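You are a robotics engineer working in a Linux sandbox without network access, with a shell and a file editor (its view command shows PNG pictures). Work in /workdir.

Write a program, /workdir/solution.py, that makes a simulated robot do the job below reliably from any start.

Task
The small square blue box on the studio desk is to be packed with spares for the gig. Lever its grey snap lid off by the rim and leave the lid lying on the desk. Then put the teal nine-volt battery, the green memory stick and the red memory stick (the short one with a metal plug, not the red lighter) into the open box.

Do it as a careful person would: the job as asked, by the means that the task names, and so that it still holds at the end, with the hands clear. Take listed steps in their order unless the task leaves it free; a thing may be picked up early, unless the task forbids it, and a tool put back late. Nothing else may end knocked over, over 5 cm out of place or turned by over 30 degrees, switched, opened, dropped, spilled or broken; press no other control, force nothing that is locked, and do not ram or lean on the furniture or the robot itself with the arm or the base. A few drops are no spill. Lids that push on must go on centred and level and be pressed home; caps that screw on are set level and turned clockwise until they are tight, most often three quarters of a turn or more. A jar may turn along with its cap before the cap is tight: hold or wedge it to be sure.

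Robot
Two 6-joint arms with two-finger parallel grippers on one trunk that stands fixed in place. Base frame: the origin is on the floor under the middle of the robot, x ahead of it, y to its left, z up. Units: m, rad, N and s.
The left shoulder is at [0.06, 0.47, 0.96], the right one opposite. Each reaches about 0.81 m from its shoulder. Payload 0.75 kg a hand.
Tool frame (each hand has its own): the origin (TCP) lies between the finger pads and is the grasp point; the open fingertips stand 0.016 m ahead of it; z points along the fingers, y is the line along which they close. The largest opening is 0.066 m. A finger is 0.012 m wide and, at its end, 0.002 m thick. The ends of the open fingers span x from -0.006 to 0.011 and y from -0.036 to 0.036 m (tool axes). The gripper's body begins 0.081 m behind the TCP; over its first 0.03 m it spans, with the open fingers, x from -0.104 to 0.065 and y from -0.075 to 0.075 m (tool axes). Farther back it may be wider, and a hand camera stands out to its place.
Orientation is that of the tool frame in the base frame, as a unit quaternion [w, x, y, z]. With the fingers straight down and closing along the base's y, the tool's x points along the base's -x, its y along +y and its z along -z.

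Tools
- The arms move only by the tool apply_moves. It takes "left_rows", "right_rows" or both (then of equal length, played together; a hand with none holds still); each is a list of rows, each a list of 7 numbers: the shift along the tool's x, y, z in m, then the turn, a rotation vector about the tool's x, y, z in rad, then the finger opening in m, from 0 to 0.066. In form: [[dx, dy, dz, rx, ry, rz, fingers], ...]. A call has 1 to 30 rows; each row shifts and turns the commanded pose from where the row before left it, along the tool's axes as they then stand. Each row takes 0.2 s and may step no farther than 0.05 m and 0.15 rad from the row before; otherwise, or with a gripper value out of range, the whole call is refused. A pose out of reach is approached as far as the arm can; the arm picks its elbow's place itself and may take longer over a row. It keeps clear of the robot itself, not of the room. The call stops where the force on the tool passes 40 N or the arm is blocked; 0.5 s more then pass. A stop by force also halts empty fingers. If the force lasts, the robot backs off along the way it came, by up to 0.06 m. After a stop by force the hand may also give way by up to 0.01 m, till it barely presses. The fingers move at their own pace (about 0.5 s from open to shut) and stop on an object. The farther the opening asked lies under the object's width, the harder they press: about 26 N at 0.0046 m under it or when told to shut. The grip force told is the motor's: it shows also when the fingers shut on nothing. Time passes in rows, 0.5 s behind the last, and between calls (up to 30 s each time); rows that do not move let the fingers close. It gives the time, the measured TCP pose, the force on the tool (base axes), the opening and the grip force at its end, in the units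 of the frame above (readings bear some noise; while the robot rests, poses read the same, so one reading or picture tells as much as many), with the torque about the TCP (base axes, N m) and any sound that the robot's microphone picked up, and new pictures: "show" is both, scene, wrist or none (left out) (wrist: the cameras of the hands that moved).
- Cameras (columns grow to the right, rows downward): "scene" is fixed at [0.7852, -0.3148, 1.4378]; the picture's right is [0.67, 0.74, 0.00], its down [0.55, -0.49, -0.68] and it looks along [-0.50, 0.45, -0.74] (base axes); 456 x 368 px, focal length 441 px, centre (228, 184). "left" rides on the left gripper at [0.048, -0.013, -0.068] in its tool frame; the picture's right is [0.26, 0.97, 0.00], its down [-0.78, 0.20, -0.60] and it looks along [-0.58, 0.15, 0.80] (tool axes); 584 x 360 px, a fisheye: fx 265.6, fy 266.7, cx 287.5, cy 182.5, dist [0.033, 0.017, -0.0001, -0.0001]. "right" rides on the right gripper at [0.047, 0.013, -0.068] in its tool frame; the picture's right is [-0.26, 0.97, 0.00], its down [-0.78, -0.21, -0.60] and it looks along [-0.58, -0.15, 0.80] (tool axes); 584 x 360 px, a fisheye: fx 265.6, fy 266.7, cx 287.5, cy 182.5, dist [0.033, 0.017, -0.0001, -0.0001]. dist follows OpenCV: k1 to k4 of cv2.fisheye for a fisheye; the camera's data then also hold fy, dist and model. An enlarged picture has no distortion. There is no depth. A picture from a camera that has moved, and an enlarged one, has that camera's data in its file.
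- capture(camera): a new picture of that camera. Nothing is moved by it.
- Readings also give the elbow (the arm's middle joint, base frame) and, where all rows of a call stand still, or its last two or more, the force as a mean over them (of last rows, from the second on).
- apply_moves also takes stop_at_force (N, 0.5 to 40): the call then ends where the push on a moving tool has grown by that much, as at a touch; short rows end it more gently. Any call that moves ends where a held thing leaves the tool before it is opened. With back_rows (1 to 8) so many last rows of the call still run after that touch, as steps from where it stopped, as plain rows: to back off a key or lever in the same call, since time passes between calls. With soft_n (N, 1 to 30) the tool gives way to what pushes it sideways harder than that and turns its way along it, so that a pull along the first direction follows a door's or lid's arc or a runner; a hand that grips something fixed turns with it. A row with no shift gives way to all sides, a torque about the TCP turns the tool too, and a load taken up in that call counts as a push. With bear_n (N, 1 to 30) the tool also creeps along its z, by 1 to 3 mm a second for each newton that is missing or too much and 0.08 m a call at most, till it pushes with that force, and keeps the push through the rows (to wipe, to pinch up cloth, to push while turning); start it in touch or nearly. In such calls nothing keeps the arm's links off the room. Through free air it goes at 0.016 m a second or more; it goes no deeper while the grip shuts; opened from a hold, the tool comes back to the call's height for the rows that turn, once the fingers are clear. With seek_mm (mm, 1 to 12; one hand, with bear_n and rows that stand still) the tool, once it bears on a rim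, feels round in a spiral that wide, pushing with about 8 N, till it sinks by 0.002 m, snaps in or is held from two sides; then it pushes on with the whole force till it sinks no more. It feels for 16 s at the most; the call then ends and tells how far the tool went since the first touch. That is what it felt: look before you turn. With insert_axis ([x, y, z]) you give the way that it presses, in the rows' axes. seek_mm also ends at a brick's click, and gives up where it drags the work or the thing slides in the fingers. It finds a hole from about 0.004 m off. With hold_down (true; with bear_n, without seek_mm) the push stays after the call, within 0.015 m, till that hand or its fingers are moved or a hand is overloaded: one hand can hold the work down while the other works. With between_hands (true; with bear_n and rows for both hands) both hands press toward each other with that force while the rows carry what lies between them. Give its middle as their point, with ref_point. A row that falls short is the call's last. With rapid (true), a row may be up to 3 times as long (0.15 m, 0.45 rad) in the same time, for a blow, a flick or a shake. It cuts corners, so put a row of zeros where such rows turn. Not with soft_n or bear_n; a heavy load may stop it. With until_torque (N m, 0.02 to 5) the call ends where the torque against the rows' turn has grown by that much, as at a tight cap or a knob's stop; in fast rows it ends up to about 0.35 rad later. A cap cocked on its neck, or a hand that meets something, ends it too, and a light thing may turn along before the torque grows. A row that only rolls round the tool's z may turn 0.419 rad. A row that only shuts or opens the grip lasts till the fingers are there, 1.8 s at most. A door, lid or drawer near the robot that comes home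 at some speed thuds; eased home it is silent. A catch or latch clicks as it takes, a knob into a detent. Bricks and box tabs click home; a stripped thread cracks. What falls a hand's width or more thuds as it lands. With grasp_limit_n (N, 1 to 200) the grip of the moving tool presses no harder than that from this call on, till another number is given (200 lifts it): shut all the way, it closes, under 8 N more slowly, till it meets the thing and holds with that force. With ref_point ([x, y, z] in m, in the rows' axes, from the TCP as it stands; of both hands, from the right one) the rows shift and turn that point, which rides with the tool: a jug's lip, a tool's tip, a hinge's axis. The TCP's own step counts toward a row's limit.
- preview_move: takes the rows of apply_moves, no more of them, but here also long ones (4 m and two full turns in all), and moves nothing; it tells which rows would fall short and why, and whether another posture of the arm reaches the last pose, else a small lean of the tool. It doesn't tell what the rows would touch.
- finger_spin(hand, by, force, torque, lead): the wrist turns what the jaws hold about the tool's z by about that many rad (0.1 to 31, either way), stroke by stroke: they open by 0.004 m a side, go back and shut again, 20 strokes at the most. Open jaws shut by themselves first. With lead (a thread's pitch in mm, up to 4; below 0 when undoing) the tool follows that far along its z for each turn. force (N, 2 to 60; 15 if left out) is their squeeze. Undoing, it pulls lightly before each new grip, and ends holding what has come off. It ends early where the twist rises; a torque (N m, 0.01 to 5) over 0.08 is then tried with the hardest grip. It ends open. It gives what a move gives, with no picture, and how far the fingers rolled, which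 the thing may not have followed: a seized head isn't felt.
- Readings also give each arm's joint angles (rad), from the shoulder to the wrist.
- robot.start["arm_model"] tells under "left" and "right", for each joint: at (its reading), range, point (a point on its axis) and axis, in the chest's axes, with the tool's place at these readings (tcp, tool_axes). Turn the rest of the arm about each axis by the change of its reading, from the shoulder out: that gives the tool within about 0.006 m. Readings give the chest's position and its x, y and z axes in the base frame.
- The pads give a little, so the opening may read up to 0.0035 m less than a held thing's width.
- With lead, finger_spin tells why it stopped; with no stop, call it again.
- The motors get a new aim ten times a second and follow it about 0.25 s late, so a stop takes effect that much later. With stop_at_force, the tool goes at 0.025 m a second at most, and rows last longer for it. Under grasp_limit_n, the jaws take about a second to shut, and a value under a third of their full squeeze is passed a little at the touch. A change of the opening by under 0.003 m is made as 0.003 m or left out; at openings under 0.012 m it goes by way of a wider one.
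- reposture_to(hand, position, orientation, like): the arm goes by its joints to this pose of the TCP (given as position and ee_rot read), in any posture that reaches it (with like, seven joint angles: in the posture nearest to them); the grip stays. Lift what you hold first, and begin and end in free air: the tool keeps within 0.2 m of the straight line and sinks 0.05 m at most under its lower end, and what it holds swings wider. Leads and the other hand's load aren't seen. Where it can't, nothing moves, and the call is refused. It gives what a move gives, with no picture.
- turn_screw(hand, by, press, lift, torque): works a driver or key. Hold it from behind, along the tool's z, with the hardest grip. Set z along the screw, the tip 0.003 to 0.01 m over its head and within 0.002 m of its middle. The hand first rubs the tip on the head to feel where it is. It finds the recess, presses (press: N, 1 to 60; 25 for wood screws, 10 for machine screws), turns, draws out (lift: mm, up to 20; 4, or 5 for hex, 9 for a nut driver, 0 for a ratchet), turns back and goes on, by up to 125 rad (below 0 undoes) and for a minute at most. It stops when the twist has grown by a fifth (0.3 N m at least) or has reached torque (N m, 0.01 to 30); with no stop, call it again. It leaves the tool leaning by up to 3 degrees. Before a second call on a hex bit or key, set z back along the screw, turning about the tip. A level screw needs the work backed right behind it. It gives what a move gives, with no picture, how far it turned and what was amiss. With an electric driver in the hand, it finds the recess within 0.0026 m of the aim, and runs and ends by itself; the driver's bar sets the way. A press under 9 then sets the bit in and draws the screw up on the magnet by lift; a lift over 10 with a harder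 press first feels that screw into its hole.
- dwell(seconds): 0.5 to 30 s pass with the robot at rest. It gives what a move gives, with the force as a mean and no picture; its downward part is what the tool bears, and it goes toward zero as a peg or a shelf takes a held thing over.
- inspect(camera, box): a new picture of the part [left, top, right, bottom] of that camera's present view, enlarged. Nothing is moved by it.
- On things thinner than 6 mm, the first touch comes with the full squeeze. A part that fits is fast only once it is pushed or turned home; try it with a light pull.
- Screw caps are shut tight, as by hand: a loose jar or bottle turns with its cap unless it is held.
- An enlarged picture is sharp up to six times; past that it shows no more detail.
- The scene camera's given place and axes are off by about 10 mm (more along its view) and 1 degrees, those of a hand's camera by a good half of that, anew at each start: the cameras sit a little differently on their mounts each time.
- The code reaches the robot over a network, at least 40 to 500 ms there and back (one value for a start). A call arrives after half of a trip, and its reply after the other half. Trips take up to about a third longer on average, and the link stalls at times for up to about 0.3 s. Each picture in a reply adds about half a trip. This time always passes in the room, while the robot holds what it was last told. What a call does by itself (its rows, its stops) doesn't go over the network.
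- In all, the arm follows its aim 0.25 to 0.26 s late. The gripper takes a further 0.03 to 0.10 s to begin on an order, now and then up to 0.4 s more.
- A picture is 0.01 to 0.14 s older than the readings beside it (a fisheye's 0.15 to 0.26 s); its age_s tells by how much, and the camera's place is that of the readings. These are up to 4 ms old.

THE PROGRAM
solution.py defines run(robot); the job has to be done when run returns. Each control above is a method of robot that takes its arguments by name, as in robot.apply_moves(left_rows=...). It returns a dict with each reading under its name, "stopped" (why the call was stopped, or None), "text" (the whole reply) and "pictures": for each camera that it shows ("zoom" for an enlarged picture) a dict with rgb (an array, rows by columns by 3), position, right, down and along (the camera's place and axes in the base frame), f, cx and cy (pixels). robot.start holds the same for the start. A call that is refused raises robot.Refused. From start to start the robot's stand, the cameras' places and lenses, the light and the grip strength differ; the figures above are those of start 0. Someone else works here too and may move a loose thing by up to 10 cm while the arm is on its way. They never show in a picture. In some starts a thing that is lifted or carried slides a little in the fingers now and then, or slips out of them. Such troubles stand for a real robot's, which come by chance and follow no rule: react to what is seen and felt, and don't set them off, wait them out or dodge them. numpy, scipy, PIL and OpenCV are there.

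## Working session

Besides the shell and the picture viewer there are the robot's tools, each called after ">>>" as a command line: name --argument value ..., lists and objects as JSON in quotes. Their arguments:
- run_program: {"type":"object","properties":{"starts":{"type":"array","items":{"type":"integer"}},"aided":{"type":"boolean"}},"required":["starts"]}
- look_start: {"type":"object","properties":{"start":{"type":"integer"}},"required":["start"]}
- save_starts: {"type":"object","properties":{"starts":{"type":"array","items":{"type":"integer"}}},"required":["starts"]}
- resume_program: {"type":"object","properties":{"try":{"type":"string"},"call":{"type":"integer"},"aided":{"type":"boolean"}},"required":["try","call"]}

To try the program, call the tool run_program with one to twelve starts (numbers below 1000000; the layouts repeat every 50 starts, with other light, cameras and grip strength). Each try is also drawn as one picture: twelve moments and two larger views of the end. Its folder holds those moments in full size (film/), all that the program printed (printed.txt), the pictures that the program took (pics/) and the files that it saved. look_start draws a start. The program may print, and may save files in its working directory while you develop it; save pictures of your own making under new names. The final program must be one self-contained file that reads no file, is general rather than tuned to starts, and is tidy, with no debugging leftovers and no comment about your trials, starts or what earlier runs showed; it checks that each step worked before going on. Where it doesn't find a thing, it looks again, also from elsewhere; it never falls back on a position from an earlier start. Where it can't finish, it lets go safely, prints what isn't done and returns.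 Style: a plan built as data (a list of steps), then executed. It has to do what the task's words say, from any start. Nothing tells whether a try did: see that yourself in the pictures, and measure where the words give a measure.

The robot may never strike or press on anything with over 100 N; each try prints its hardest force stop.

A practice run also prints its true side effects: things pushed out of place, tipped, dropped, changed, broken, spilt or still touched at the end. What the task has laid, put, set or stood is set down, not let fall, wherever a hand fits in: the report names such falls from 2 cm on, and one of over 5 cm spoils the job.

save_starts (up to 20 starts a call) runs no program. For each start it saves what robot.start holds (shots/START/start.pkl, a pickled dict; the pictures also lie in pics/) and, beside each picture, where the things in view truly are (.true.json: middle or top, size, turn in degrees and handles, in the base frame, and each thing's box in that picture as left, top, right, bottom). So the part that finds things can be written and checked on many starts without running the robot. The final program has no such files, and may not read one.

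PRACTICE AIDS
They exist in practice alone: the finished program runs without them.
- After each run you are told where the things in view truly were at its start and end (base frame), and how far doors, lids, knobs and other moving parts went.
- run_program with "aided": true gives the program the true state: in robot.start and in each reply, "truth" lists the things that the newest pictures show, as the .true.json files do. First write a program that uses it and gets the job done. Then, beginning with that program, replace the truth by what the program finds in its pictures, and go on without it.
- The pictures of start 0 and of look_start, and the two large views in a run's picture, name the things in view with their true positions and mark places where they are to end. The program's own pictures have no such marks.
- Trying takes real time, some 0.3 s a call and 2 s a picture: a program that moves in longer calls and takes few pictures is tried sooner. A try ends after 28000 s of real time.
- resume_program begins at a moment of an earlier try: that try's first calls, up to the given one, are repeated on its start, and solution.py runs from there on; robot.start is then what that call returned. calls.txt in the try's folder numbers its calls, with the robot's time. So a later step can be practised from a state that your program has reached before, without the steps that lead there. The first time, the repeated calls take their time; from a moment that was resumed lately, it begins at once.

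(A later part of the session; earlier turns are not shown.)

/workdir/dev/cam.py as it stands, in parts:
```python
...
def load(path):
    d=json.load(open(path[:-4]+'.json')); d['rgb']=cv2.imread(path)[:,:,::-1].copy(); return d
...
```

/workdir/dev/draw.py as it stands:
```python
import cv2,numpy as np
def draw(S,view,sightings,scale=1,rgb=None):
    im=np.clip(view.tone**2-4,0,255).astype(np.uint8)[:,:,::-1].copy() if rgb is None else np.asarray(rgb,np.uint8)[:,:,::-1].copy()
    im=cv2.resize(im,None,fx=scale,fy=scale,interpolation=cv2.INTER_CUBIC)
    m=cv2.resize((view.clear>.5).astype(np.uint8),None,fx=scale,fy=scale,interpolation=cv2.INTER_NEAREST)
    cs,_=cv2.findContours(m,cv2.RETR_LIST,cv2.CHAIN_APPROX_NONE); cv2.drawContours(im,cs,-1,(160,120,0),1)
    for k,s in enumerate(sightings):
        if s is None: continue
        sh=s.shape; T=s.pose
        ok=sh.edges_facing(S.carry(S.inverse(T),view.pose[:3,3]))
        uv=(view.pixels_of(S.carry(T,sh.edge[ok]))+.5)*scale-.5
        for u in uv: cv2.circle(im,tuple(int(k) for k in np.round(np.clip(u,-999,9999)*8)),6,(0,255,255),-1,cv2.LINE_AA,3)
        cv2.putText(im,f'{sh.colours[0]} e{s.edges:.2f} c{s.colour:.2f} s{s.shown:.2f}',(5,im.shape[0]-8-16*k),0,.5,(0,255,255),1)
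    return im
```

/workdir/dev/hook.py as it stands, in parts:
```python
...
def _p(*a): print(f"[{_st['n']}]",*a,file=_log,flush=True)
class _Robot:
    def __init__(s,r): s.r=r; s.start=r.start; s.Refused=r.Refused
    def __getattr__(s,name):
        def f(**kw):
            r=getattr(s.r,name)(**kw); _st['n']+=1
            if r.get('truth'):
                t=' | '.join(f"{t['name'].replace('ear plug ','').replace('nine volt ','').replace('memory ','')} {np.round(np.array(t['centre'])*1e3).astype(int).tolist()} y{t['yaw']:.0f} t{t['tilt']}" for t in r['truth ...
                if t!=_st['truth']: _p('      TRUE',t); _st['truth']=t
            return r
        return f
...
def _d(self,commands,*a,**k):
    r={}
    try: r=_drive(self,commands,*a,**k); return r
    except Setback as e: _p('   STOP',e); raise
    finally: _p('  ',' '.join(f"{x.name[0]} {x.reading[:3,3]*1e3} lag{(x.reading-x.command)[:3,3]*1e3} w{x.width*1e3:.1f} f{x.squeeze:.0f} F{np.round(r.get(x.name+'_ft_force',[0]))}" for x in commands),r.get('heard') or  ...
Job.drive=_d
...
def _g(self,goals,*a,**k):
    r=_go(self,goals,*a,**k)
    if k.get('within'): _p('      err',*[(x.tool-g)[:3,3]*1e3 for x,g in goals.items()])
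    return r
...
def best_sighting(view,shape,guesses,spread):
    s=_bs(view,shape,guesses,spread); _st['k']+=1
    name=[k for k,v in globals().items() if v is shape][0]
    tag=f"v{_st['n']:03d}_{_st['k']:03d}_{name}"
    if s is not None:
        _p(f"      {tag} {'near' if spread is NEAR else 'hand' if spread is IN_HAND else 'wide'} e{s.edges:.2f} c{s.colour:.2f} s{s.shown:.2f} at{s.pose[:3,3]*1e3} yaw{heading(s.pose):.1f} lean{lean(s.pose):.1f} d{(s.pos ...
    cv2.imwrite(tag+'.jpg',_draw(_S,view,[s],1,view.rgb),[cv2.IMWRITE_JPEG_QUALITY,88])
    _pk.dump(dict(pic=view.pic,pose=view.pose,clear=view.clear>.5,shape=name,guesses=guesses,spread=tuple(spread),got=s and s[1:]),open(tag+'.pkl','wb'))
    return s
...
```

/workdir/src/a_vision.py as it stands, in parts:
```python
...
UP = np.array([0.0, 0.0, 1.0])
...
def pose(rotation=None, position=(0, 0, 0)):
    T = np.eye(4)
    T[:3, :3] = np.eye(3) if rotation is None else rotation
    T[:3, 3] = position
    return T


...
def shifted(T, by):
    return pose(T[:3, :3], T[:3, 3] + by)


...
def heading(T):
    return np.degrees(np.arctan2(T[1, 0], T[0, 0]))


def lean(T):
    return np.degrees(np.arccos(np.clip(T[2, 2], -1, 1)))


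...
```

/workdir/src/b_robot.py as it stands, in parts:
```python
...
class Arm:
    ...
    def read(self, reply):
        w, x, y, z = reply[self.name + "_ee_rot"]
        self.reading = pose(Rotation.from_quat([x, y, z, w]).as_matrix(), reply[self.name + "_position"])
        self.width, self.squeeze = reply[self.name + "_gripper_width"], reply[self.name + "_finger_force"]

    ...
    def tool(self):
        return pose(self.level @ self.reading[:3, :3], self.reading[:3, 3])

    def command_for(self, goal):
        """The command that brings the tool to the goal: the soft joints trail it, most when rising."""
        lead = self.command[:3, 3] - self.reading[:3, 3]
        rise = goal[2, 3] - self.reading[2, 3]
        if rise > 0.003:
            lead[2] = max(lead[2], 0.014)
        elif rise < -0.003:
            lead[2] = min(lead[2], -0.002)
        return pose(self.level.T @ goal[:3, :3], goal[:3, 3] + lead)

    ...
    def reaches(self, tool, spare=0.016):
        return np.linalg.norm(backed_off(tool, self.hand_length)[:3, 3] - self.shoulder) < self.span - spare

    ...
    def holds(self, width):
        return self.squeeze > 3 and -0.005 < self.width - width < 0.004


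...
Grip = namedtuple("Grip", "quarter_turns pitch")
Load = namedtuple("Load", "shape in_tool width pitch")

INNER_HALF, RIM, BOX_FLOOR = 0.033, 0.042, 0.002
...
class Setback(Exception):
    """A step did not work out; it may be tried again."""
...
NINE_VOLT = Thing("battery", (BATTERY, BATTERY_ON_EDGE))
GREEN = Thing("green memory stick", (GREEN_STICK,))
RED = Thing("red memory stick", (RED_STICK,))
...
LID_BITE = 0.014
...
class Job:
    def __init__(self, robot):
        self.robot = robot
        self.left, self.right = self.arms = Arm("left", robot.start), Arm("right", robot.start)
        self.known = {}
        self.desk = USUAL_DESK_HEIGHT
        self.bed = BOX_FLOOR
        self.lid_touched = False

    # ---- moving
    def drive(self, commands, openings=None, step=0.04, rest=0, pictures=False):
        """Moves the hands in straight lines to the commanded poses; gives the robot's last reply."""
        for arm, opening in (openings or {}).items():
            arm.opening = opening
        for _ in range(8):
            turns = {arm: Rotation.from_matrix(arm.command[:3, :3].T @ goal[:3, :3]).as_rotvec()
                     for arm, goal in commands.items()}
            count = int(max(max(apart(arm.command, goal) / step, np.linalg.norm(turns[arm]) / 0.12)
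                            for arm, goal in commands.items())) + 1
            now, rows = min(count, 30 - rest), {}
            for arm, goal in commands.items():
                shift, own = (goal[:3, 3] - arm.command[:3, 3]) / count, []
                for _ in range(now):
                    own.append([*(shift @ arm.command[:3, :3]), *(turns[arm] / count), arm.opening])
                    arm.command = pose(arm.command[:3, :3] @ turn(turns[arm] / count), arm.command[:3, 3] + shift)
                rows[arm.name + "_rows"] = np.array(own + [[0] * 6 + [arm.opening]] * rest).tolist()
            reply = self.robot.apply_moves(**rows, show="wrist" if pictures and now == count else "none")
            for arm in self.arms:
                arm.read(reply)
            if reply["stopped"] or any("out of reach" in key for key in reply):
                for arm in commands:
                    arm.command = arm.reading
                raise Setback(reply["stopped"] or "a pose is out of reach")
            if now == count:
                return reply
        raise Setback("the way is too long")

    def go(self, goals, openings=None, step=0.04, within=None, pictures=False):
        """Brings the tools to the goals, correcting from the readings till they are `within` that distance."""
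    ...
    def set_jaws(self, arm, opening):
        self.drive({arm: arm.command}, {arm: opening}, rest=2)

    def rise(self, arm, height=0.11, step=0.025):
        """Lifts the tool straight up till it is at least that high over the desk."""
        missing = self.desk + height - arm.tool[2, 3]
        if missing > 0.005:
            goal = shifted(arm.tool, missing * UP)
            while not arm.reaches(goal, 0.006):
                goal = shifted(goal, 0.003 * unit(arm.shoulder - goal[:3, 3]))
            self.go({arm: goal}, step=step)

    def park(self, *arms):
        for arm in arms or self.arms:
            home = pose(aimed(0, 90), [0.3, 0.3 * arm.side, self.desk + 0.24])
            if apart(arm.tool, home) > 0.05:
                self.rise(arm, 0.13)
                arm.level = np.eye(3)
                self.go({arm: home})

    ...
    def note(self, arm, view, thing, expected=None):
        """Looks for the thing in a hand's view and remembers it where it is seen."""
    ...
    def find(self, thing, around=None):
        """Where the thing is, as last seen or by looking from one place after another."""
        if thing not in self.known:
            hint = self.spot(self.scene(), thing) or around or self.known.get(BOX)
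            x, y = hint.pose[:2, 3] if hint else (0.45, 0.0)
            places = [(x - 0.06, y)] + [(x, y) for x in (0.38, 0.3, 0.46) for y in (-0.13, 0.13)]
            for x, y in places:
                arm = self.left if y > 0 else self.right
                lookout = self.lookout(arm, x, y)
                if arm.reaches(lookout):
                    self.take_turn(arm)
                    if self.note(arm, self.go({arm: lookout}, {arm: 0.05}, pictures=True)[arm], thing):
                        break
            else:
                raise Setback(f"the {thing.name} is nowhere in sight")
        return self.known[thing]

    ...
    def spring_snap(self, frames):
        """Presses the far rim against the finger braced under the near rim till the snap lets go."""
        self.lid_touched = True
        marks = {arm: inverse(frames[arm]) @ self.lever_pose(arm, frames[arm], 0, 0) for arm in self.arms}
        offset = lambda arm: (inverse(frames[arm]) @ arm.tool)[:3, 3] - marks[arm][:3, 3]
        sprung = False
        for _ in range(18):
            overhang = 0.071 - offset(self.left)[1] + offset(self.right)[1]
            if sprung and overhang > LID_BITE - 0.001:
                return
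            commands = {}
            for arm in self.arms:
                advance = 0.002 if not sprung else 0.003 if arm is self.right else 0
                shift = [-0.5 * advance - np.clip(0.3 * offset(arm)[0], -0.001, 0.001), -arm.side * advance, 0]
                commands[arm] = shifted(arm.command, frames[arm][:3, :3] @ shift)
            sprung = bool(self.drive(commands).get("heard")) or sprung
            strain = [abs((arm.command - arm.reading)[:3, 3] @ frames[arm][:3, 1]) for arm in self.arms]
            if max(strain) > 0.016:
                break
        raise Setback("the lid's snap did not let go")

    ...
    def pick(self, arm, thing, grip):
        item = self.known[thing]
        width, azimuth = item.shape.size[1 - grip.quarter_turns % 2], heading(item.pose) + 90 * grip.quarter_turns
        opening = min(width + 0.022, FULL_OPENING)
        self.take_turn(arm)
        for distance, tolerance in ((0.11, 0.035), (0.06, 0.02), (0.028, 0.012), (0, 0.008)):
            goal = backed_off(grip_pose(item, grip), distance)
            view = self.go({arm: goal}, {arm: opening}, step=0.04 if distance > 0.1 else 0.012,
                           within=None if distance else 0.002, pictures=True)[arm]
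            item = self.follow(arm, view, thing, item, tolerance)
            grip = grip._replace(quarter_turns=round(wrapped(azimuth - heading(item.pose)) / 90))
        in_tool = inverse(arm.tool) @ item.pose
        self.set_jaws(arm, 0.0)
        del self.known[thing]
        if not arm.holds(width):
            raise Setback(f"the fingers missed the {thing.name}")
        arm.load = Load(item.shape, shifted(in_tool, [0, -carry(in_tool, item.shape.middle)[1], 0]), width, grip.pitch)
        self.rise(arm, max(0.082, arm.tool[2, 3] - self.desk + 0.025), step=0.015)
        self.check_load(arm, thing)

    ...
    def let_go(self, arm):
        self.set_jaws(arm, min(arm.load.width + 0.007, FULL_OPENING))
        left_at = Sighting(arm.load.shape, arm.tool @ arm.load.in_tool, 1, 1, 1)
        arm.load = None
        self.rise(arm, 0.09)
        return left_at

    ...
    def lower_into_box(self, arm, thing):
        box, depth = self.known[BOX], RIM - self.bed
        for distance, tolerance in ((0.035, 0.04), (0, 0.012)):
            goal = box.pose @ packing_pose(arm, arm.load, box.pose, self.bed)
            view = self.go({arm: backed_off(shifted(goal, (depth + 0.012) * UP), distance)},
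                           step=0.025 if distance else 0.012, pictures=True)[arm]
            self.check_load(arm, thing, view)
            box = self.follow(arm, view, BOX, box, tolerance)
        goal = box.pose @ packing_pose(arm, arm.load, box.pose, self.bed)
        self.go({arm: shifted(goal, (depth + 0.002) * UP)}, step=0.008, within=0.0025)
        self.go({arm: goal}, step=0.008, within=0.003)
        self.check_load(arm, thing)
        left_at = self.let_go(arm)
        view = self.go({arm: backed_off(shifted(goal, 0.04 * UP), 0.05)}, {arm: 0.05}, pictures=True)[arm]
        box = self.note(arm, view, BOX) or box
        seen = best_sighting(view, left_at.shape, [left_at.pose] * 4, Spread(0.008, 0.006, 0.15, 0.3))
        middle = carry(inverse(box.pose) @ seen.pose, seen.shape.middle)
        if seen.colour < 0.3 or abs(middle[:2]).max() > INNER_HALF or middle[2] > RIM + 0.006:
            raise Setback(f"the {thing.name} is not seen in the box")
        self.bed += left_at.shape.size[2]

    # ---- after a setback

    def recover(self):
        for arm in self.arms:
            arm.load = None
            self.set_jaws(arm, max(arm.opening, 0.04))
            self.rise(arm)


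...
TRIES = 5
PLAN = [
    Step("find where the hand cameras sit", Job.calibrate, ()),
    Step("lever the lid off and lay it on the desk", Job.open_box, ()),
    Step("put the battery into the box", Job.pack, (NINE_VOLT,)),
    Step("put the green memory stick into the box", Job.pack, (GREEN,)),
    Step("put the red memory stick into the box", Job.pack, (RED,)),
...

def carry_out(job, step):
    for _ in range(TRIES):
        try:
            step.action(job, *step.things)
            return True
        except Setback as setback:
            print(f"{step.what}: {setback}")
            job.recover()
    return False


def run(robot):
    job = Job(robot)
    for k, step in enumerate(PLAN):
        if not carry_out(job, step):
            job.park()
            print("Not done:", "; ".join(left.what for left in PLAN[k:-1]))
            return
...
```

View /workdir/runs/025_start5/bare008.png

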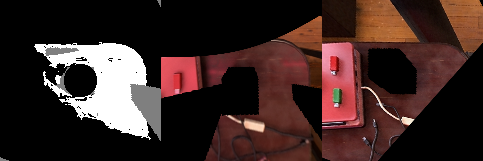

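View /workdir/start0/pics/000_scene.png

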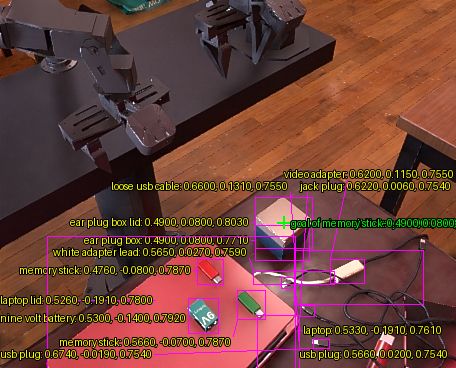

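```bash
cd /workdir && python3 - <<'EOF'
import re
s=open('src/b_robot.py').read()
def rep(a,b):
    global s
    assert s.count(a)==1,(s.count(a),a)
    s=s.replace(a,b)
rep("lead[2] = max(lead[2], 0.014)","lead[2] = max(lead[2], 0.017)")
rep('''            if reply["stopped"] or any("out of reach" in key for key in reply):
                for arm in commands:
                    arm.command = arm.reading
                raise Setback(reply["stopped"] or "a pose is out of reach")
            if now == count:
                return reply
''','''            stop = reply["stopped"] or next((key for key in reply if "out of reach" in key), None)
            if stop:
                for arm in commands:
                    arm.command = arm.reading
                if "left the tool" not in stop or any(arm.load for arm in commands):
                    raise Setback(stop)
            elif now == count:
                return reply
''')
rep('''        missing = self.desk + height - arm.tool[2, 3]
        if missing > 0.005:
            goal = shifted(arm.tool, missing * UP)
            while not arm.reaches(goal, 0.006):
''','''        for _ in range(3):
            missing = self.desk + height - arm.tool[2, 3]
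            if missing < 0.007:
                break
            goal = shifted(arm.tool, missing * UP)
            while not arm.reaches(goal, 0.006):
''')
rep("        self.lid_touched = False\n","")
rep("        self.lid_touched = True\n","")
rep('''        sprung = False
        for _ in range(18):
            overhang = 0.071 - offset(self.left)[1] + offset(self.right)[1]
            if sprung and overhang > LID_BITE - 0.001:
                return
''','''        for _ in range(18):
            overhang = 0.071 - offset(self.left)[1] + offset(self.right)[1]
            sprung = overhang > 0.005
            if overhang > LID_BITE - 0.002:
                return
''')
rep('''            sprung = bool(self.drive(commands).get("heard")) or sprung
''','''            self.drive(commands)
''')
rep('''Load = namedtuple("Load", "shape in_tool width pitch")''','''Load = namedtuple("Load", "shape in_tool width pitch taken_at")''')
rep('''width, grip.pitch)
''','''width, grip.pitch,
                        arm.tool)
''')
rep('''        for arm in self.arms:
            arm.load = None
            self.set_jaws(arm, max(arm.opening, 0.04))
            self.rise(arm)
''','''        """Puts back what is still held and draws the hands out from wherever they are."""
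        for arm in self.arms:
            if arm.load and arm.holds(arm.load.width):
                self.rise(arm, 0.085)
                self.go({arm: shifted(arm.load.taken_at, 0.035 * UP)}, step=0.025)
                self.go({arm: arm.load.taken_at}, step=0.008, within=0.004)
                self.let_go(arm)
            arm.load = None
            if arm.tool[2, 3] < self.desk + 0.1 and arm.tool[2, 2] > -0.7:
                self.set_jaws(arm, max(arm.opening, 0.035))
                self.go({arm: shifted(arm.tool, 0.045 * arm.tool[:3, 2] * [-1, -1, -0.3])}, step=0.015)
        for arm in self.arms:
            self.rise(arm, 0.13)
''')
rep('''                    if self.note(arm, self.go({arm: lookout}, {arm: 0.05}, pictures=True)[arm], thing):
                        break
''','''                    view = self.go({arm: lookout}, {arm: 0.05}, pictures=True)[arm]
                    if self.note(arm, view, thing):
                        for other in set(self.to_pack) - set(self.known):
                            self.note(arm, view, other)
                        break
''')
rep('''        self.bed = BOX_FLOOR
''','''        self.bed = BOX_FLOOR
        self.to_pack = [NINE_VOLT, GREEN, RED]
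''')
rep('''        self.bed += left_at.shape.size[2]
''','''        self.bed += left_at.shape.size[2]
        self.to_pack.remove(thing)
''')
rep('''def carry_out(job, step):
    for _ in range(TRIES):
        try:
            step.action(job, *step.things)
            return True
        except Setback as setback:
            print(f"{step.what}: {setback}")
            job.recover()
    return False


def run(robot):
    job = Job(robot)
    for k, step in enumerate(PLAN):
        if not carry_out(job, step):
            job.park()
''','''def attempt(job, what, action, things=()):
    try:
        action(job, *things)
        return True
    except (Setback, job.robot.Refused) as setback:
        print(f"{what}: {setback}")
        return False


def carry_out(job, step):
    for _ in range(TRIES):
        if attempt(job, *step):
            return True
        any(attempt(job, "draw back", Job.recover) for _ in range(3))
    return False


def run(robot):
    job = Job(robot)
    for k, step in enumerate(PLAN):
        if not carry_out(job, step):
            attempt(job, *PLAN[-1])
''')
open('src/b_robot.py','w').write(s)
EOF
./build.sh
```

```text
1147 solution.py
```

>>> run_program --starts '[5]' --aided true

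```text
start 5: the program ran to its end; ended at 238 s after 146 calls; force stops 0; side effects: none; picture: runs/026_start5/film.png
truly, at the start (base frame, m): ear plug box middle [0.44, 0.08, 0.771], turned -90.0 degrees; nine volt battery middle [0.48, -0.14, 0.792], turned -90.0 degrees; memory stick middle [0.426, -0.08, 0.787], turned -90.0 degrees; memory stick middle [0.516, -0.07, 0.787], turned -90.0 degrees; laptop lid middle [0.476, -0.191, 0.78], turned to -0.0 degrees (shut 0.0, open 103.0); ear plug box lid middle [0.44, 0.08, 0.803], turned -90.0 degrees; laptop middle [0.483, -0.191, 0.761], turned -86.0 degrees; white adapter lead middle [0.515, 0.027, 0.759]; usb plug middle [0.516, 0.02, 0.754], turned 80.0 degrees; jack plug middle [0.572, 0.006, 0.754], turned 13.0 degrees; usb plug middle [0.624, -0.019, 0.754], turned 38.0 degrees; video adapter middle [0.57, 0.115, 0.755], turned 76.0 degrees; loose usb cable middle [0.61, 0.131, 0.755]
truly, at the end (base frame, m): ear plug box middle [0.382, 0.132, 0.771], turned -85.0 degrees; nine volt battery middle [0.389, 0.138, 0.776], turned -52.0 degrees; memory stick middle [0.426, -0.08, 0.787], turned -90.0 degrees; memory stick middle [0.516, -0.07, 0.787], turned -90.0 degrees; ear plug box lid middle [0.408, 0.241, 0.761], turned -89.0 degrees; kick fader middle [0.414, -0.498, 0.815], slid to -0.0 (shut 0.0, open 0.08); laptop lid middle [0.476, -0.191, 0.78], turned to -0.0 degrees (shut 0.0, open 103.0); first f key middle [0.464, -0.524, 0.856], turned to -0.0 degrees (shut 0.0, open 4.0); snare fader middle [0.414, -0.533, 0.815], slid to -0.0 (shut 0.0, open 0.08); laptop middle [0.483, -0.191, 0.761], turned -86.0 degrees; first f sharp key middle [0.484, -0.536,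 0.865], turned to -0.0 degrees (shut 0.0, open 6.0); first g key middle [0.46, -0.548, 0.855], turned to -0.0 degrees (shut 0.0, open 4.0); first g sharp key middle [0.484, -0.559, 0.865], turned to -0.0 degrees (shut 0.0, open 6.0); hats fader middle [0.414, -0.567, 0.815], slid to -0.0 (shut 0.0, open 0.08); first a key middle [0.46, -0.57, 0.855], turned to -0.0 degrees (shut 0.0, open 4.0); first a sharp key middle [0.484, -0.581, 0.865], turned to -0.0 degrees (shut 0.0, open 6.0)
truly, parts that move: laptop lid turns from 0 (shut) to 103 (open) degrees: -0 at the start, -0 to -0 on the way, -0 at the end; kick fader slides from 0 (shut) to 80 (open) mm: -0 at the start, -0 to -0 on the way, -0 at the end; first f key turns from 0 (shut) to 4 (open) degrees: -0 at the start, -0 to -0 on the way, -0 at the end; snare fader slides from 0 (shut) to 80 (open) mm: -0 at the start, -0 to -0 on the way, -0 at the end; first g key turns from 0 (shut) to 4 (open) degrees: -0 at the start, -0 to -0 on the way, -0 at the end; first f sharp key turns from 0 (shut) to 6 (open) degrees: -0 at the start, -0 to -0 on the way, -0 at the end; hats fader slides from 0 (shut) to 80 (open) mm: -0 at the start, -0 to -0 on the way, -0 at the end; first g sharp key turns from 0 (shut) to 6 (open) degrees: -0 at the start, -0 to -0 on the way, -0 at the end
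lever the lid off and lay it on the desk: the lid's snap did not let go
lever the lid off and lay it on the desk: the lid's snap did not let go
lever the lid off and lay it on the desk: the lid's snap did not let go
put the battery into the box: the battery is not seen in the box
put the battery into the box: the battery is not where it was
put the battery into the box: the battery has moved
solution.py:362: RuntimeWarning: invalid value encountered in divide
  return colour, seen.sum(1) / facing.sum(1)
put the battery into the box: the battery has moved
put the battery into the box: the battery has moved
Not done: put the battery into the box; put the green memory stick into the box; put the red memory stick into the box
```

```bash
cd /workdir && cat > dev/tr.sh <<'EOF'
#!/bin/bash
# tr.sh RUN from to : compact trace
f=$(ls -d /workdir/runs/$1*)/trace.txt
awk -v a=${2:-0} -v b=${3:-9999} '{n=substr($1,2)+0} n>=a&&n<=b' $f | sed -e 's/  */ /g' -e 's/\[ /[/g' -e 's/ \]/]/g' | cut -c1-${4:-200}
EOF
chmod +x dev/tr.sh
python3 - <<'EOF'
s=open('dev/hook.py').read()
old=s[s.index("                t=' | '"):s.index("            return r\n        return f")]
new='''                ts=[f"{t['name'].split()[-1]} {np.round(np.array(t['centre'])*1e3).astype(int).tolist()} y{t['yaw']:.0f} t{t['tilt']}" for t in r['truth'] if t['name'][:4] in('ear ','nine','memo')]
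                new=[t for t in ts if t not in _st['truth']]
                if new: _p('      TRUE',' | '.join(new)); _st['truth']=ts
'''
s=s.replace(old,new)
s=s.replace("_p('  ',' '.join(f\"{x.name[0]} {x.reading[:3,3]*1e3} lag{(x.reading-x.command)[:3,3]*1e3} w{x.width*1e3:.1f} f{x.squeeze:.0f} F{np.round(r.get(x.name+'_ft_force',[0]))}\" for x in commands),r.get('heard') or '')",
"_p('  ',' '.join(f\"{x.name[0]} {_i(x.reading[:3,3])} lag {_i((x.reading-x.command)[:3,3])} w{x.width*1e3:.1f} f{x.squeeze:.0f}\" for x in commands))")
s=s.replace("class _Robot:","def _i(v): return ','.join(f'{k*1e3:.0f}' for k in v)\nclass _Robot:")
s=s.replace("            if r.get('truth'):","            if r.get('heard') or r.get('stopped'): _p('   HEARD',r.get('heard'),r.get('stopped'))\n            if r.get('truth'):")
s=s.replace("at{s.pose[:3,3]*1e3} yaw{heading(s.pose):.1f} lean{lean(s.pose):.1f} d{(s.pose-guesses[0])[:3,3]*1e3}","at {_i(s.pose[:3,3])} yaw{heading(s.pose):.0f} lean{lean(s.pose):.0f} d {_i((s.pose-guesses[0])[:3,3])}")
s=s.replace("*[(x.tool-g)[:3,3]*1e3 for x,g in goals.items()]","*[_i((x.tool-g)[:3,3]) for x,g in goals.items()]")
open('dev/hook.py','w').write(s)
EOF
dev/tr.sh 026 11 75 | sed -e 's/| battery.*| box lid/lid/' -e 's/ F\[[^]]*\]//g'
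```

```text
[11] l [439.2 124.8 816.4] lag[-1.3 0.2 3.1] w45.0 f0 r [452.8 25.5 830.8] lag[1.2 -1. 4.2] w18.0 f0 
[11] v011_016_SHUT_BOX near e0.94 c0.82 s0.89 at[434.6 75.8 746.3] yaw-1.4 lean0.6 d[0.9 -0.4 0.7]
[11] v011_017_SHUT_BOX near e0.90 c0.90 s0.78 at[451.6 77.2 752.9] yaw-3.4 lean0.4 d[-0.4 0.4 -0.5]
[12] l [437.2 116.6 810.7] lag[-1.6 1. 3.3] w45.0 f0 r [451.6 32.2 821.8] lag[1.7 -0.3 8.2] w18.3 f1 
[12] v012_018_SHUT_BOX near e0.92 c0.75 s0.82 at[433.9 76.6 746.6] yaw-1.3 lean0.2 d[0. 0.9 0.2]
[12] v012_019_SHUT_BOX near e0.79 c0.86 s0.70 at[451.5 78.3 753.5] yaw-3.5 lean0.1 d[0.3 0.7 0.4]
[12] == spring_snap 
[13] TRUE box [440, 81, 771] y-90 t0 lid [440, 81, 803] y-90 t0
[13] l [436.4 114.6 809.8] lag[-1.5 1. 2.4] w45.0 f0 r [451.3 33.9 822.] lag[2.4 -0.6 8.4] w18.3 f1 
[14] l [438.3 114. 809.8] lag[1.1 2.4 2.4] w45.3 f2 r [450.8 34.7 821.8] lag[2.7 -1.9 8.2] w18.3 f1 
[15] TRUE box [441, 81, 771] y-90 t0 lid [441, 81, 803] y-90 t0
[15] l [440.4 113.8 810.2] lag[4.5 4.1 2.8] w45.3 f1 r [451.4 35. 821.6] lag[4. -3.6 8.] w18.6 f1 
[16] TRUE box [443, 81, 771] y-90 t0 lid [443, 81, 803] y-90 t0
[16] l [440.9 113.9 809.1] lag[7. 6.2 1.7] w45.6 f2 r [455.4 35.2 821.8] lag[8.8 -5.5 8.2] w18.3 f8 
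[17] TRUE box [445, 82, 771] y-89 t0 lid [445, 82, 803] y-89 t0
[18] TRUE box [445, 81, 771] y-89 t0 lid [445, 81, 803] y-89 t0
[18] l [439.3 113.8 806.6] lag[7.4 8.1 -0.8] w45.6 f2 r [458.4 34.9 822.7] lag[13.7 -7.9 9.1] w17.0 f2 
[19] l [439.3 113.7 806.6] lag[9. 9.9 -0.8] w45.6 f2 r [458.4 34.9 822.3] lag[15.6 -10. 8.7] w17.0 f3 
[20] l [439.4 113.7 806.3] lag[10.7 11.9 -1.1] w45.9 f2 r [458.6 35.1 821.9] lag[17.7 -11.9 8.3] w17.0 f4 
[21] TRUE box [445, 81, 771] y-89 t0 lid [445, 82, 803] y-89 t0
[21] l [439.5 113.6 805.6] lag[12.5 13.8 -1.8] w45.9 f3 r [458.8 35.2 821.8] lag[19.7 -14. 8.2] w17.0 f3 
[22] TRUE box [445, 82, 771] y-89 t0 lid [445, 82, 803] y-89 t0
[22] l [439.4 113.8 804.8] lag[14. 15.9 -2.6] w45.9 f2 r [459.1 35.4 821.8] lag[21.9 -15.9 8.2] w17.4 f4 
[22] == recover
[23] l [439.2 113.9 804.6] lag[13.8 16. -2.8] w46.2 f3 
[24] TRUE box [425, 99, 771] y-89 t0 lid [425, 99, 803] y-89 t0
[24] l [422. 133.6 818.9] lag[-2.9 -2.3 -9.9] w45.0 f0 
[25] r [437.1 52.5 819.9] lag[-0.1 1.2 6.3] w35.3 f0 
[26] TRUE box [425, 95, 771] y-89 t0 lid [425, 95, 803] y-89 t0
[26] r [431. 17. 828.3] lag[-4. 0.1 -17.3] w35.3 f0 
[27] l [419.1 135.7 886.5] lag[-5.8 -0.2 -13.9] w45.0 f0 
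[28] r [429.9 15.1 878.6] lag[-5.1 -1.8 -21.9] w35.3 f0 
[28] == survey left
[29] r [305.9 -294.8 1013.1] lag[0.8 3.4 -2.2] w35.3 f0 
[30] l [374. 110.7 980.7] lag[-1.9 1.8 4.1] w60.1 f0 
[30] v030_020_SHUT_BOX near e0.98 c0.78 s1.00 at[438.1 93.4 753.8] yaw1.4 lean3.0 d[-13.4 15.2 0.4]
[31] v031_021_SHUT_BOX near e0.99 c0.96 s1.00 at[418.9 83.4 731.7] yaw0.6 lean1.3 d[-7.2 -10.7 -18.9]
[31] == close_in 
[32] l [429.1 175.3 893.2] lag[0.6 -3.7 9.] w45.0 f0 r [429.5 8.6 891.3] lag[-0.8 -1.2 5.4] w18.3 f0 
[32] v032_023_SHUT_BOX near e0.96 c0.95 s1.00 at[411. 90.4 747.6] yaw-0.5 lean3.1 d[-15. -3.7 -3.]
[32] v032_024_SHUT_BOX near e0.78 c0.92 s0.92 at[433.3 100.4 756.1] yaw-3.6 lean3.2 d[7.3 6.3 5.4]
[33] l [418.7 162. 834.5] lag[-2.8 0.3 4.7] w45.0 f0 r [436.4 29.2 852.3] lag[-1.3 -0.2 5.9] w18.3 f0 
[33] v033_025_SHUT_BOX near e0.97 c0.80 s0.96 at[417.5 90.9 746.1] yaw-0.9 lean0.2 d[-1.4 -0.5 -0.2]
[33] v033_026_SHUT_BOX near e0.81 c0.91 s0.84 at[435.9 91.2 752.3] yaw-3.4 lean0.7 d[-2.5 -3.5 -0.4]
[34] l [421.2 140. 817.2] lag[-2.8 -0.1 5.1] w45.0 f0 r [436.2 41. 830.3] lag[-1.2 -0. 6.] w18.3 f0 
[34] v034_027_SHUT_BOX near e0.94 c0.80 s0.87 at[418.5 91.2 746.3] yaw-0.8 lean0.3 d[0.8 0.5 0.1]
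[34] v034_028_SHUT_BOX near e0.86 c0.86 s0.76 at[436.6 92.5 753.] yaw-2.7 lean0.6 d[0. 0.2 0.]
[35] l [421.7 130.5 810.4] lag[-2.6 -0.7 5.] w45.0 f0 r [440.4 47.8 821.8] lag[1.5 0.6 9.6] w18.6 f0 
[35] v035_029_SHUT_BOX near e0.93 c0.81 s0.81 at[418.2 91.3 746.5] yaw-0.8 lean0.2 d[-0.1 0.4 0.]
[35] v035_030_SHUT_BOX near e0.81 c0.89 s0.74 at[436.2 93.6 753.7] yaw-2.7 lean0.5 d[-1. 0.5 0.2]
[35] == spring_snap 
[36] TRUE box [424, 96, 771] y-89 t0 lid [424, 96, 803] y-89 t0
[36] l [422. 129.1 810.3] lag[-1.2 -0.1 4.9] w45.0 f0 r [439.7 48.4 821.8] lag[2.7 -0.8 9.6] w18.3 f1 
[37] TRUE box [424, 96, 771] y-90 t0 lid [424, 96, 803] y-90 t0
[37] l [422.6 128.7 810.2] lag[0.6 1.5 4.8] w45.3 f1 r [438.5 49.8 821.7] lag[3.3 -1.5 9.5] w18.6 f1 
[38] TRUE box [428, 98, 771] y-89 t0 lid [428, 98, 803] y-89 t0
[39] TRUE box [428, 96, 771] y-89 t0 lid [428, 96, 803] y-89 t0
[39] l [423.8 128.7 808.5] lag[3.2 3.5 3.1] w45.6 f1 r [441.5 50. 822.4] lag[7.7 -3.4 10.2] w17.0 f2 
[40] l [424.3 128.9 808.5] lag[5.4 5.7 3.1] w45.6 f2 r [441.8 50.4 822.] lag[10. -5.1 9.8] w17.7 f2 
[41] TRUE box [428, 96, 771] y-89 t0 lid [428, 97, 803] y-89 t0
[41] l [424.8 128.8 808.] lag[7.7 7.5 2.6] w45.6 f2 r [442.3 50.4 822.] lag[12.4 -7.2 9.8] w17.7 f3 
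[42] TRUE box [428, 97, 771] y-89 t0 lid [428, 97, 803] y-89 t0
[42] l [425. 128.9 807.2] lag[10. 9.6 1.8] w45.9 f2 r [442.5 50.6 821.8] lag[14.5 -9.1 9.6] w18.0 f3 
[43] TRUE box [428, 97, 771] y-88 t0 lid [429, 97, 803] y-88 t0
[43] l [424.9 128.9 806.] lag[11.9 11.6 0.6] w45.9 f2 r [442.8 50.8 821.7] lag[16.7 -11. 9.5] w18.0 f3 
[44] TRUE box [429, 97, 771] y-88 t0 lid [429, 97, 803] y-88 t0
[44] l [424.8 129. 805.2] lag[13.8 13.7 -0.2] w45.9 f3 r [442.9 51.1 821.5] lag[18.7 -12.8 9.3] w18.3 f4 
[45] l [424.2 129.1 803.9] lag[15.2 15.7 -1.5] w46.2 f3 r [443.3 51.4 821.5] lag[21. -14.6 9.3] w18.3 f3 
[46] l [423.2 129.1 802.8] lag[16.1 17.7 -2.6] w46.2 f4 r [443.2 51.5 821.5] lag[22.8 -16.5 9.3] w18.3 f4 
[46] == recover
[47] l [422.8 129.1 802.5] lag[15.7 17.7 -2.9] w46.2 f4 
[48] TRUE box [407, 114, 771] y-88 t0 lid [407, 114, 803] y-88 t0
[49] l [405.1 149.1 817.] lag[-0.9 -0.1 -9.8] w45.0 f0 
[50] r [422.2 67.6 821.7] lag[1.8 -0.4 9.5] w34.4 f0 
[51] TRUE box [407, 113, 771] y-88 t0 lid [407, 113, 803] y-88 t0
[51] r [418.1 32.8 842.] lag[-0.4 -0.9 -5.4] w34.4 f0 
[52] l [402.1 151.1 886.8] lag[-3.9 1.9 -13.6] w45.0 f0 
[53] r [416.4 29.3 890.6] lag[-2.1 -4.4 -9.8] w34.4 f0 
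[53] == survey left
[54] r [302.5 -295.5 1013.9] lag[0.4 0.1 3.5] w34.4 f0 
[55] l [357.2 124.6 979.1] lag[-1.5 3. 2.5] w60.1 f0 
[55] v055_031_SHUT_BOX near e0.99 c0.73 s1.00 at[419.6 109.6 753.6] yaw3.0 lean2.9 d[-16.6 16.6 0.2]
[56] v056_032_SHUT_BOX near e0.99 c0.94 s1.00 at[400.8 101.3 731.8] yaw2.4 lean1.3 d[-7.2 -8.6 -18.9]
[56] == close_in 
[57] l [409.8 192.2 893.1] lag[2.2 -1.4 7.4] w45.0 f0 r [415.7 25.6 900.3] lag[0.5 -4.2 15.9] w18.6 f0 
[57] v057_034_SHUT_BOX near e0.97 c0.95 s1.00 at[393.2 108.6 747.3] yaw1.3 lean2.9 d[-14.8 -1.4 -3.3]
[57] v057_035_SHUT_BOX near e0.85 c0.93 s0.97 at[411.9 116.8 755.4] yaw-1.5 lean3.2 d[3.9 6.9 4.8]
[58] l [398.4 178.5 834.8] lag[-1.2 1. 3.5] w45.0 f0 r [419.7 47.2 851.7] lag[0.9 -2.4 16.1] w18.6 f0 
[58] v058_036_SHUT_BOX near e0.96 c0.80 s0.96 at[399.3 108.7 746.3] yaw0.9 lean0.1 d[-1.2 -0.7 0.1]
[58] v058_037_SHUT_BOX near e0.79 c0.90 s0.85 at[417.6 109.6 752.8] yaw-1.2 lean0.5 d[-0.8 -2.3 0.4]
[59] l [401.3 157.9 817.5] lag[-1.2 0.6 4.] w45.0 f0 r [421.1 59.5 831.1] lag[2.2 -1.6 16.8] w18.6 f0 
[59] v059_038_SHUT_BOX near e0.93 c0.78 s0.87 at[400.4 108.5 746.6] yaw1.0 lean0.2 d[0.9 -0.1 0.2]
[59] v059_039_SHUT_BOX near e0.82 c0.89 s0.78 at[418.4 110.5 753.1] yaw-1.1 lean0.1 d[0.1 0.3 -0.1]
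[60] l [402.3 148.9 810.8] lag[-1. 0.9 4.1] w45.0 f0 r [421.1 65.3 821.5] lag[3.2 -0.9 20.3] w18.6 f1 
[60] v060_040_SHUT_BOX near e0.89 c0.79 s0.82 at[399.9 109. 747.] yaw0.8 lean0.1 d[-0.2 0.6 0.4]
[60] v060_041_SHUT_BOX near e0.75 c0.88 s0.75 at[417.8 110.8 753.6] yaw-1.1 lean0.2 d[-0.5 0.1 0.3]
[60] == spring_snap 
[61] TRUE box [407, 114, 771] y-88 t0 lid [407, 114, 803] y-88 t0
[61] l [402.8 147.3 810.2] lag[0.6 1.3 3.5] w45.3 f1 r [421.6 68. 822.2] lag[5.1 -0.3 21.] w17.4 f4 
[62] TRUE box [410, 114, 771] y-87 t1 lid [410, 115, 804] y-87 t1
[62] l [404. 147.7 809.6] lag[2.9 3.7 2.9] w45.3 f0 r [423.1 68.1 822.9] lag[8.2 -2.2 21.7] w17.7 f2 
[63] TRUE box [410, 114, 771] y-88 t0 lid [410, 114, 803] y-88 t0
[63] l [404. 146.8 809.3] lag[4.4 4.9 2.6] w45.6 f2 r [422.6 68.1 821.4] lag[9.7 -4.2 20.2] w18.6 f2 
[64] TRUE box [411, 114, 772] y-87 t1 lid [411, 114, 804] y-87 t1
[64] l [404.8 146.6 808.8] lag[6.7 6.7 2.1] w45.6 f2 r [424.7 68.6 822.8] lag[13.7 -5.8 21.6] w18.9 f2 
[65] TRUE box [411, 113, 771] y-87 t0 lid [411, 113, 803] y-87 t0
[65] l [404.9 145.6 808.5] lag[8.6 7.7 1.8] w45.9 f3 r [425.5 68.1 821.1] lag[16.5 -8.3 19.9] w18.6 f11 
[66] TRUE box [411, 114, 771] y-87 t0 lid [411, 114, 803] y-87 t0
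[66] l [405.2 145.8 808.] lag[10.7 9.9 1.3] w45.9 f2 r [426. 68. 821.1] lag[18.9 -10.5 19.9] w18.9 f6 
[67] TRUE box [412, 114, 771] y-87 t0 lid [412, 114, 803] y-87 t0
[67] l [405.2 146. 807.3] lag[12.5 12.2 0.6] w45.9 f3 r [426.3 68.1 820.9] lag[21.2 -12.4 19.7] w18.9 f5 
[68] TRUE box [412, 114, 771] y-86 t0 lid [412, 114, 803] y-86 t0
[68] l [405.3 145.9 806.3] lag[14.5 14.1 -0.4] w46.2 f3 r [426.8 68.5 821.1] lag[23.7 -14. 19.9] w18.9 f6 
[69] l [405.2 145.9 805.8] lag[16.3 16.1 -0.9] w46.2 f3 r [427.3 68.7 821.1] lag[26.1 -15.9 19.9] w18.9 f5 
[70] l [404.5 145.9 804.7] lag[17.5 18.1 -2.] w46.5 f4 r [427.8 68.7 821.] lag[28.6 -17.9 19.8] w18.9 f6 
[70] == recover
[71] TRUE box [413, 115, 771] y-85 t0 lid [413, 115, 803] y-85 t0
[71] l [404.2 145.9 804.4] lag[17.2 18.1 -2.3] w46.5 f4 
[72] TRUE box [391, 134, 772] y-86 t3 lid [391, 132, 805] y-86 t3
[73] TRUE box [391, 133, 772] y-86 t2 lid [391, 132, 805] y-86 t2
[73] l [384.1 166.3 820.2] lag[-0.4 0.7 -8.5] w45.0 f0 
[74] TRUE box [391, 132, 771] y-85 t0 lid [391, 132, 803] y-85 t0
[74] r [405. 86.2 822.1] lag[5.8 -0.4 20.9] w35.0 f0 
[75] TRUE box [391, 131, 771] y-85 t0 lid [391, 131, 803] y-85 t0
[75] r [400.8 50. 852.4] lag[2.8 -1.5 4.9] w35.0 f0 
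```

```bash
cd /workdir && dev/tr.sh 026 83 122 | sed -e 's/| battery.*| box lid/lid/' -e 's/ F\[[^]]*\]//g' | grep -v "v0[0-9][0-9]_.*near" | cut -c1-170; ls runs/019_start5 runs/023_start5
```

```text
[83] l [383.2 176.2 818.3] lag[-1.4 1.6 4.] w45.0 f0 r [406.3 78.2 830.4] lag[6. -2.6 27.4] w18.0 f0 
[84] TRUE box [391, 134, 771] y-85 t0 lid [391, 134, 803] y-85 t0
[84] l [384.7 167. 810.8] lag[-0.8 1.8 3.8] w45.0 f0 r [408.4 85.5 821.4] lag[7.9 -0.3 30.4] w18.3 f0 
[84] == spring_snap 
[85] TRUE box [391, 133, 771] y-85 t0 lid [391, 133, 803] y-85 t0
[85] l [385.4 166.7 810.4] lag[0.8 3.6 3.4] w45.3 f1 r [408.7 86.2 821.3] lag[9.9 -1.6 30.3] w18.3 f0 
[86] TRUE box [391, 132, 771] y-86 t0 lid [391, 132, 803] y-86 t0
[86] l [385.4 165.1 809.8] lag[1.8 4. 2.8] w45.3 f2 r [408.5 86.7 821.3] lag[11.5 -3. 30.3] w18.6 f0 
[87] TRUE box [393, 132, 771] y-85 t0 lid [393, 132, 803] y-85 t0
[87] l [386.5 164.9 809.2] lag[4. 5.9 2.2] w45.6 f1 r [410.5 86.6 822.1] lag[15.2 -5.1 31.1] w18.6 f1 
[88] TRUE box [394, 132, 771] y-84 t1 lid [394, 132, 804] y-84 t1
[88] l [386.9 164.5 808.8] lag[5.8 7.6 1.8] w45.9 f2 r [412.4 87.1 822.6] lag[19.1 -6.5 31.6] w18.6 f2 
[89] TRUE box [394, 123, 771] y-84 t0 lid [393, 141, 804] y-85 t2
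[89] l [381.3 156.1 809.7] lag[1.7 1.3 2.7] w45.0 f1 r [400.5 94.6 822.] lag[9.3 -1. 31.] w18.0 f0 pop
[89] == lever_up 
[90] TRUE box [393, 122, 771] y-84 t0 lid [392, 139, 804] y-86 t1
[90] r [397. 92.6 863.4] lag[5.8 -3. 4.4] w18.0 f0 
[91] r [393.4 54.2 957.9] lag[3.2 -1.8 6.9] w18.0 f0 
[92] TRUE box [394, 120, 771] y-84 t0 lid [393, 134, 806] y-85 t4
[92] l [381. 155.6 809.5] lag[1.4 0.8 2.5] w34.1 f0 
[93] TRUE box [394, 119, 772] y-84 t2 lid [393, 132, 807] y-85 t6
[93] l [380.9 154.9 810.6] lag[1.3 0.1 3.6] w30.1 f29 
[94] TRUE box [391, 130, 771] y-84 t0 lid [390, 131, 830] y-86 t31
[94] l [379.1 154.8 844.9] lag[-0.5 -0. -7.7] w19.5 f29 
[95] TRUE box [391, 130, 771] y-84 t0 lid [386, 133, 865] y-87 t33
[95] l [375.8 156.9 879.9] lag[-3.8 2.1 -12.] w19.5 f29 
[95] == lay_lid 
[96] TRUE box [391, 130, 771] y-84 t0 lid [410, 229, 872] y-86 t32
[96] l [400. 253.2 885.7] lag[-1. -0.5 -6.2] w19.5 f28 
[97] TRUE box [391, 130, 771] y-84 t0 lid [406, 231, 778] y-86 t32
[97] l [394.9 254.3 793.3] lag[-3.2 -2. 4.2] w19.5 f28 
[97] err [-2.2 -1.5 2.2]
[98] TRUE box [391, 130, 771] y-84 t0 lid [406, 232, 776] y-86 t28
[98] l [395. 254.3 793.3] lag[-3.1 -2. 4.2] w30.4 f0 
[99] TRUE box [391, 130, 771] y-84 t0 lid [407, 237, 767] y-87 t10
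[99] l [397.7 255.3 778.8] lag[-2.6 -1.7 5.2] w45.3 f0 
[100] TRUE box [391, 130, 771] y-84 t0 lid [409, 242, 763] y-90 t4
[100] l [402.4 274.4 777.8] lag[3.8 -2.3 5.1] w45.3 f0 
[101] TRUE box [391, 130, 771] y-84 t0 lid [408, 241, 761] y-89 t0
[101] l [390.4 300. 813.9] lag[-0.4 -2.3 -6.] w45.3 f0 
[101] == check_lid
[101] == survey left
[102] r [296.8 -298.4 1019.] lag[-0.1 -1.9 8.4] w18.0 f0 
[103] l [388.2 301.1 884.5] lag[-2.6 -1.2 -6.1] w45.3 f0 
[104] l [323.4 166.2 978.5] lag[-1.4 3.4 1.7] w60.5 f0 
[104] v104_053_OPEN_BOX near e0.82 c0.84 s1.00 at[405.5 128.6 752.1] yaw6.6 lean2.9 d[3.2 -3.1 -1.5]
[105] v105_054_OPEN_BOX near e0.87 c0.90 s1.00 at[384.5 117.5 729.3] yaw6.5 lean2.0 d[-9.5 -10.8 -19.]
[106] v106_056_LID near e0.93 c1.00 s1.00 at[411.4 242.9 742.2] yaw1.7 lean2.6 d[15.1 17.6 -5.1]
[106] == pick right battery Grip(quarter_turns=0, pitch=60)
[107] l [301.6 294.9 1003.4] lag[0.2 -1.7 -1.9] w60.5 f0 
[108] r [434.2 -156.3 901.6] lag[1.3 -4.9 21.2] w48.0 f0 
[108] v108_057_BATTERY near e1.00 c0.98 s1.00 at[485.5 -141.1 774.3] yaw-4.9 lean1.0 d[-7.2 11.4 2.8]
[109] r [452. -136. 849.7] lag[3.5 -3. 23.] w48.0 f0 
[109] v109_058_BATTERY near e1.00 c0.97 s1.00 at[482.4 -145. 775.4] yaw-4.3 lean2.2 d[-3.1 -4. 1.2]
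[110] r [462.9 -139.7 822.9] lag[3.6 1.2 24.4] w48.0 f0 
[110] v110_059_BATTERY near e0.94 c0.96 s1.00 at[482.7 -146.1 777.] yaw-4.2 lean2.3 d[0.3 -0.8 1.6]
[111] r [475.8 -144.8 800.] lag[2.3 2.4 25.7] w47.7 f0 
[112] r [477.1 -144.4 800.4] lag[2.3 4. 27.3] w47.7 f0 
[113] r [478.3 -144.3 800.] lag[3.5 5.7 28.5] w48.0 f0 
[114] r [479. -144.1 800.1] lag[5.4 7.6 29.9] w48.0 f0 
[115] err [1.9 1.9 1.3]
[115] v115_060_BATTERY near e1.00 c0.96 s1.00 at[483.2 -145.7 779.8] yaw-4.1 lean2.9 d[0.4 0.7 2.8]
[116] TRUE box [391, 130, 771] y-84 t0 lid [408, 241, 761] y-89 t0
[116] r [482. -147. 799.9] lag[8.4 4.7 29.7] w24.8 f29 
[117] TRUE box [391, 130, 771] y-84 t0 lid [408, 241, 761] y-89 t0
[117] r [476.6 -152.3 853.5] lag[3. -0.6 6.2] w24.8 f29 
[117] == lower_into_box right battery
[118] TRUE box [391, 130, 771] y-84 t0 lid [408, 241, 761] y-89 t0
[118] r [400.3 103.3 911.7] lag[6.5 -4.5 26.4] w24.8 f29 
[118] v118_061_BATTERY hand e0.90 c0.95 s0.89 at[401.1 104.9 892.3] yaw84.7 lean2.0 d[-0.5 -2.7 0.9]
[118] v118_062_OPEN_BOX near e0.86 c0.50 s0.56 at[388.2 136.4 752.6] yaw3.3 lean0.3 d[-5.9 8. 4.3]
[118] v118_063_SHUT_BOX wide e0.41 c0.91 s0.52 at[386.7 197.4 763.5] yaw-2.0 lean2.1 d[-72.3 87.4 15.2]
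[118] v118_064_OPEN_BOX wide e0.48 c0.89 s0.58 at[386.9 157.5 752.1] yaw3.3 lean0.7 d[-9.1 -8.5 3.8]
[119] TRUE box [391, 130, 771] y-84 t0 lid [408, 241, 761] y-89 t0
[119] r [394.2 138.6 842.3] lag[8.2 -2.1 27.5] w24.8 f29 
[119] v119_065_BATTERY hand e0.98 c0.78 s0.90 at[395. 139.8 823.] yaw72.0 lean2.0 d[-0.1 -0.3 0.1]
[119] v119_066_OPEN_BOX near e0.95 c0.69 s0.51 at[388.8 132.3 751.] yaw3.0 lean3.1 d[1.5 -4.2 -1.7]
[120] TRUE box [391, 130, 771] y-84 t0 lid [408, 241, 761] y-89 t0
[120] r [397.3 133.1 827.1] lag[6.8 0.5 25.1] w24.8 f29 
[121] TRUE box [391, 130, 771] y-84 t0 lid [408, 241, 761] y-89 t0
[121] r [397.4 129.5 821.6] lag[5.5 -0.5 17.1] w24.8 f29 
[122] TRUE box [391, 130, 771] y-84 t0 lid [408, 241, 761] y-89 t0
[122] r [394.8 125.8 840.4] lag[1.6 -5.2 -6.1] w24.8 f29 
runs/019_start5:
calls.txt
film
film.png
log.pkl
pics
printed.txt
see002l.png
see002r.png
see003l.png
see003r.png
see004l.png
see004r.png
see005l.png
see005r.png
solution.py
state10.pkl
state5.pkl

runs/023_start5:
calls.txt
film
film.png
log.pkl
pics
printed.txt
solution.py
```

```bash
cd /workdir && for r in 019 020 021 022; do echo "--- $r"; grep -n -i -B6 -A1 "pop" runs/${r}_start5/printed.txt | cut -c1-260 | head -12; done
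```

```text
--- 019
29-    see left q=0.95/95 inbox=[ 3.9 39.2 64. ] dp=[5.7 4.  3.3] E=[-1.6 -1.   1.2]
30-    see right q=0.58/70 inbox=[  4.7 -45.4  67.6] dp=[-4.8  3.8 -4.6] E=[-1.7 -0.7  5.7]
31-0 l [437.6 114.1 810.9] F=[-10.0, 6.2, 6.0] w=45.0 ff=0.4 r [449.   33.2 822.1] F=[-13.7, -13.4, 7.9] w=18.0 ff=0.4  
32-1 l [437.4 113.6 810.9] F=[-11.7, 10.4, 6.9] w=45.3 ff=0.3 r [448.9  33.9 821.9] F=[-13.1, -15.3, 6.5] w=18.3 ff=1.2  
33-      box [0.44, 0.08, 0.771] yaw -90.0 tilt 0 | box lid [0.44, 0.08, 0.803] yaw -90.0 tilt 0
34-2 l [437.9 113.5 810.5] F=[-9.8, 10.5, 6.3] w=45.3 ff=0.5 r [449.2  34.  821.8] F=[-13.5, -17.1, 7.2] w=18.3 ff=1.3  
35:3 l [434.8 108.1 809.5] F=[-9.1, 6.1, 5.8] w=45.0 ff=0.1 r [446.8  40.2 822.9] F=[-4.2, -6.1, 4.4] w=18.6 ff=0.1 pop 
36-      box [0.445, 0.075, 0.771] yaw -90.0 tilt 0 | box lid [0.446, 0.087, 0.803] yaw -92.0 tilt 0
--- 020
--- 021
--- 022
```

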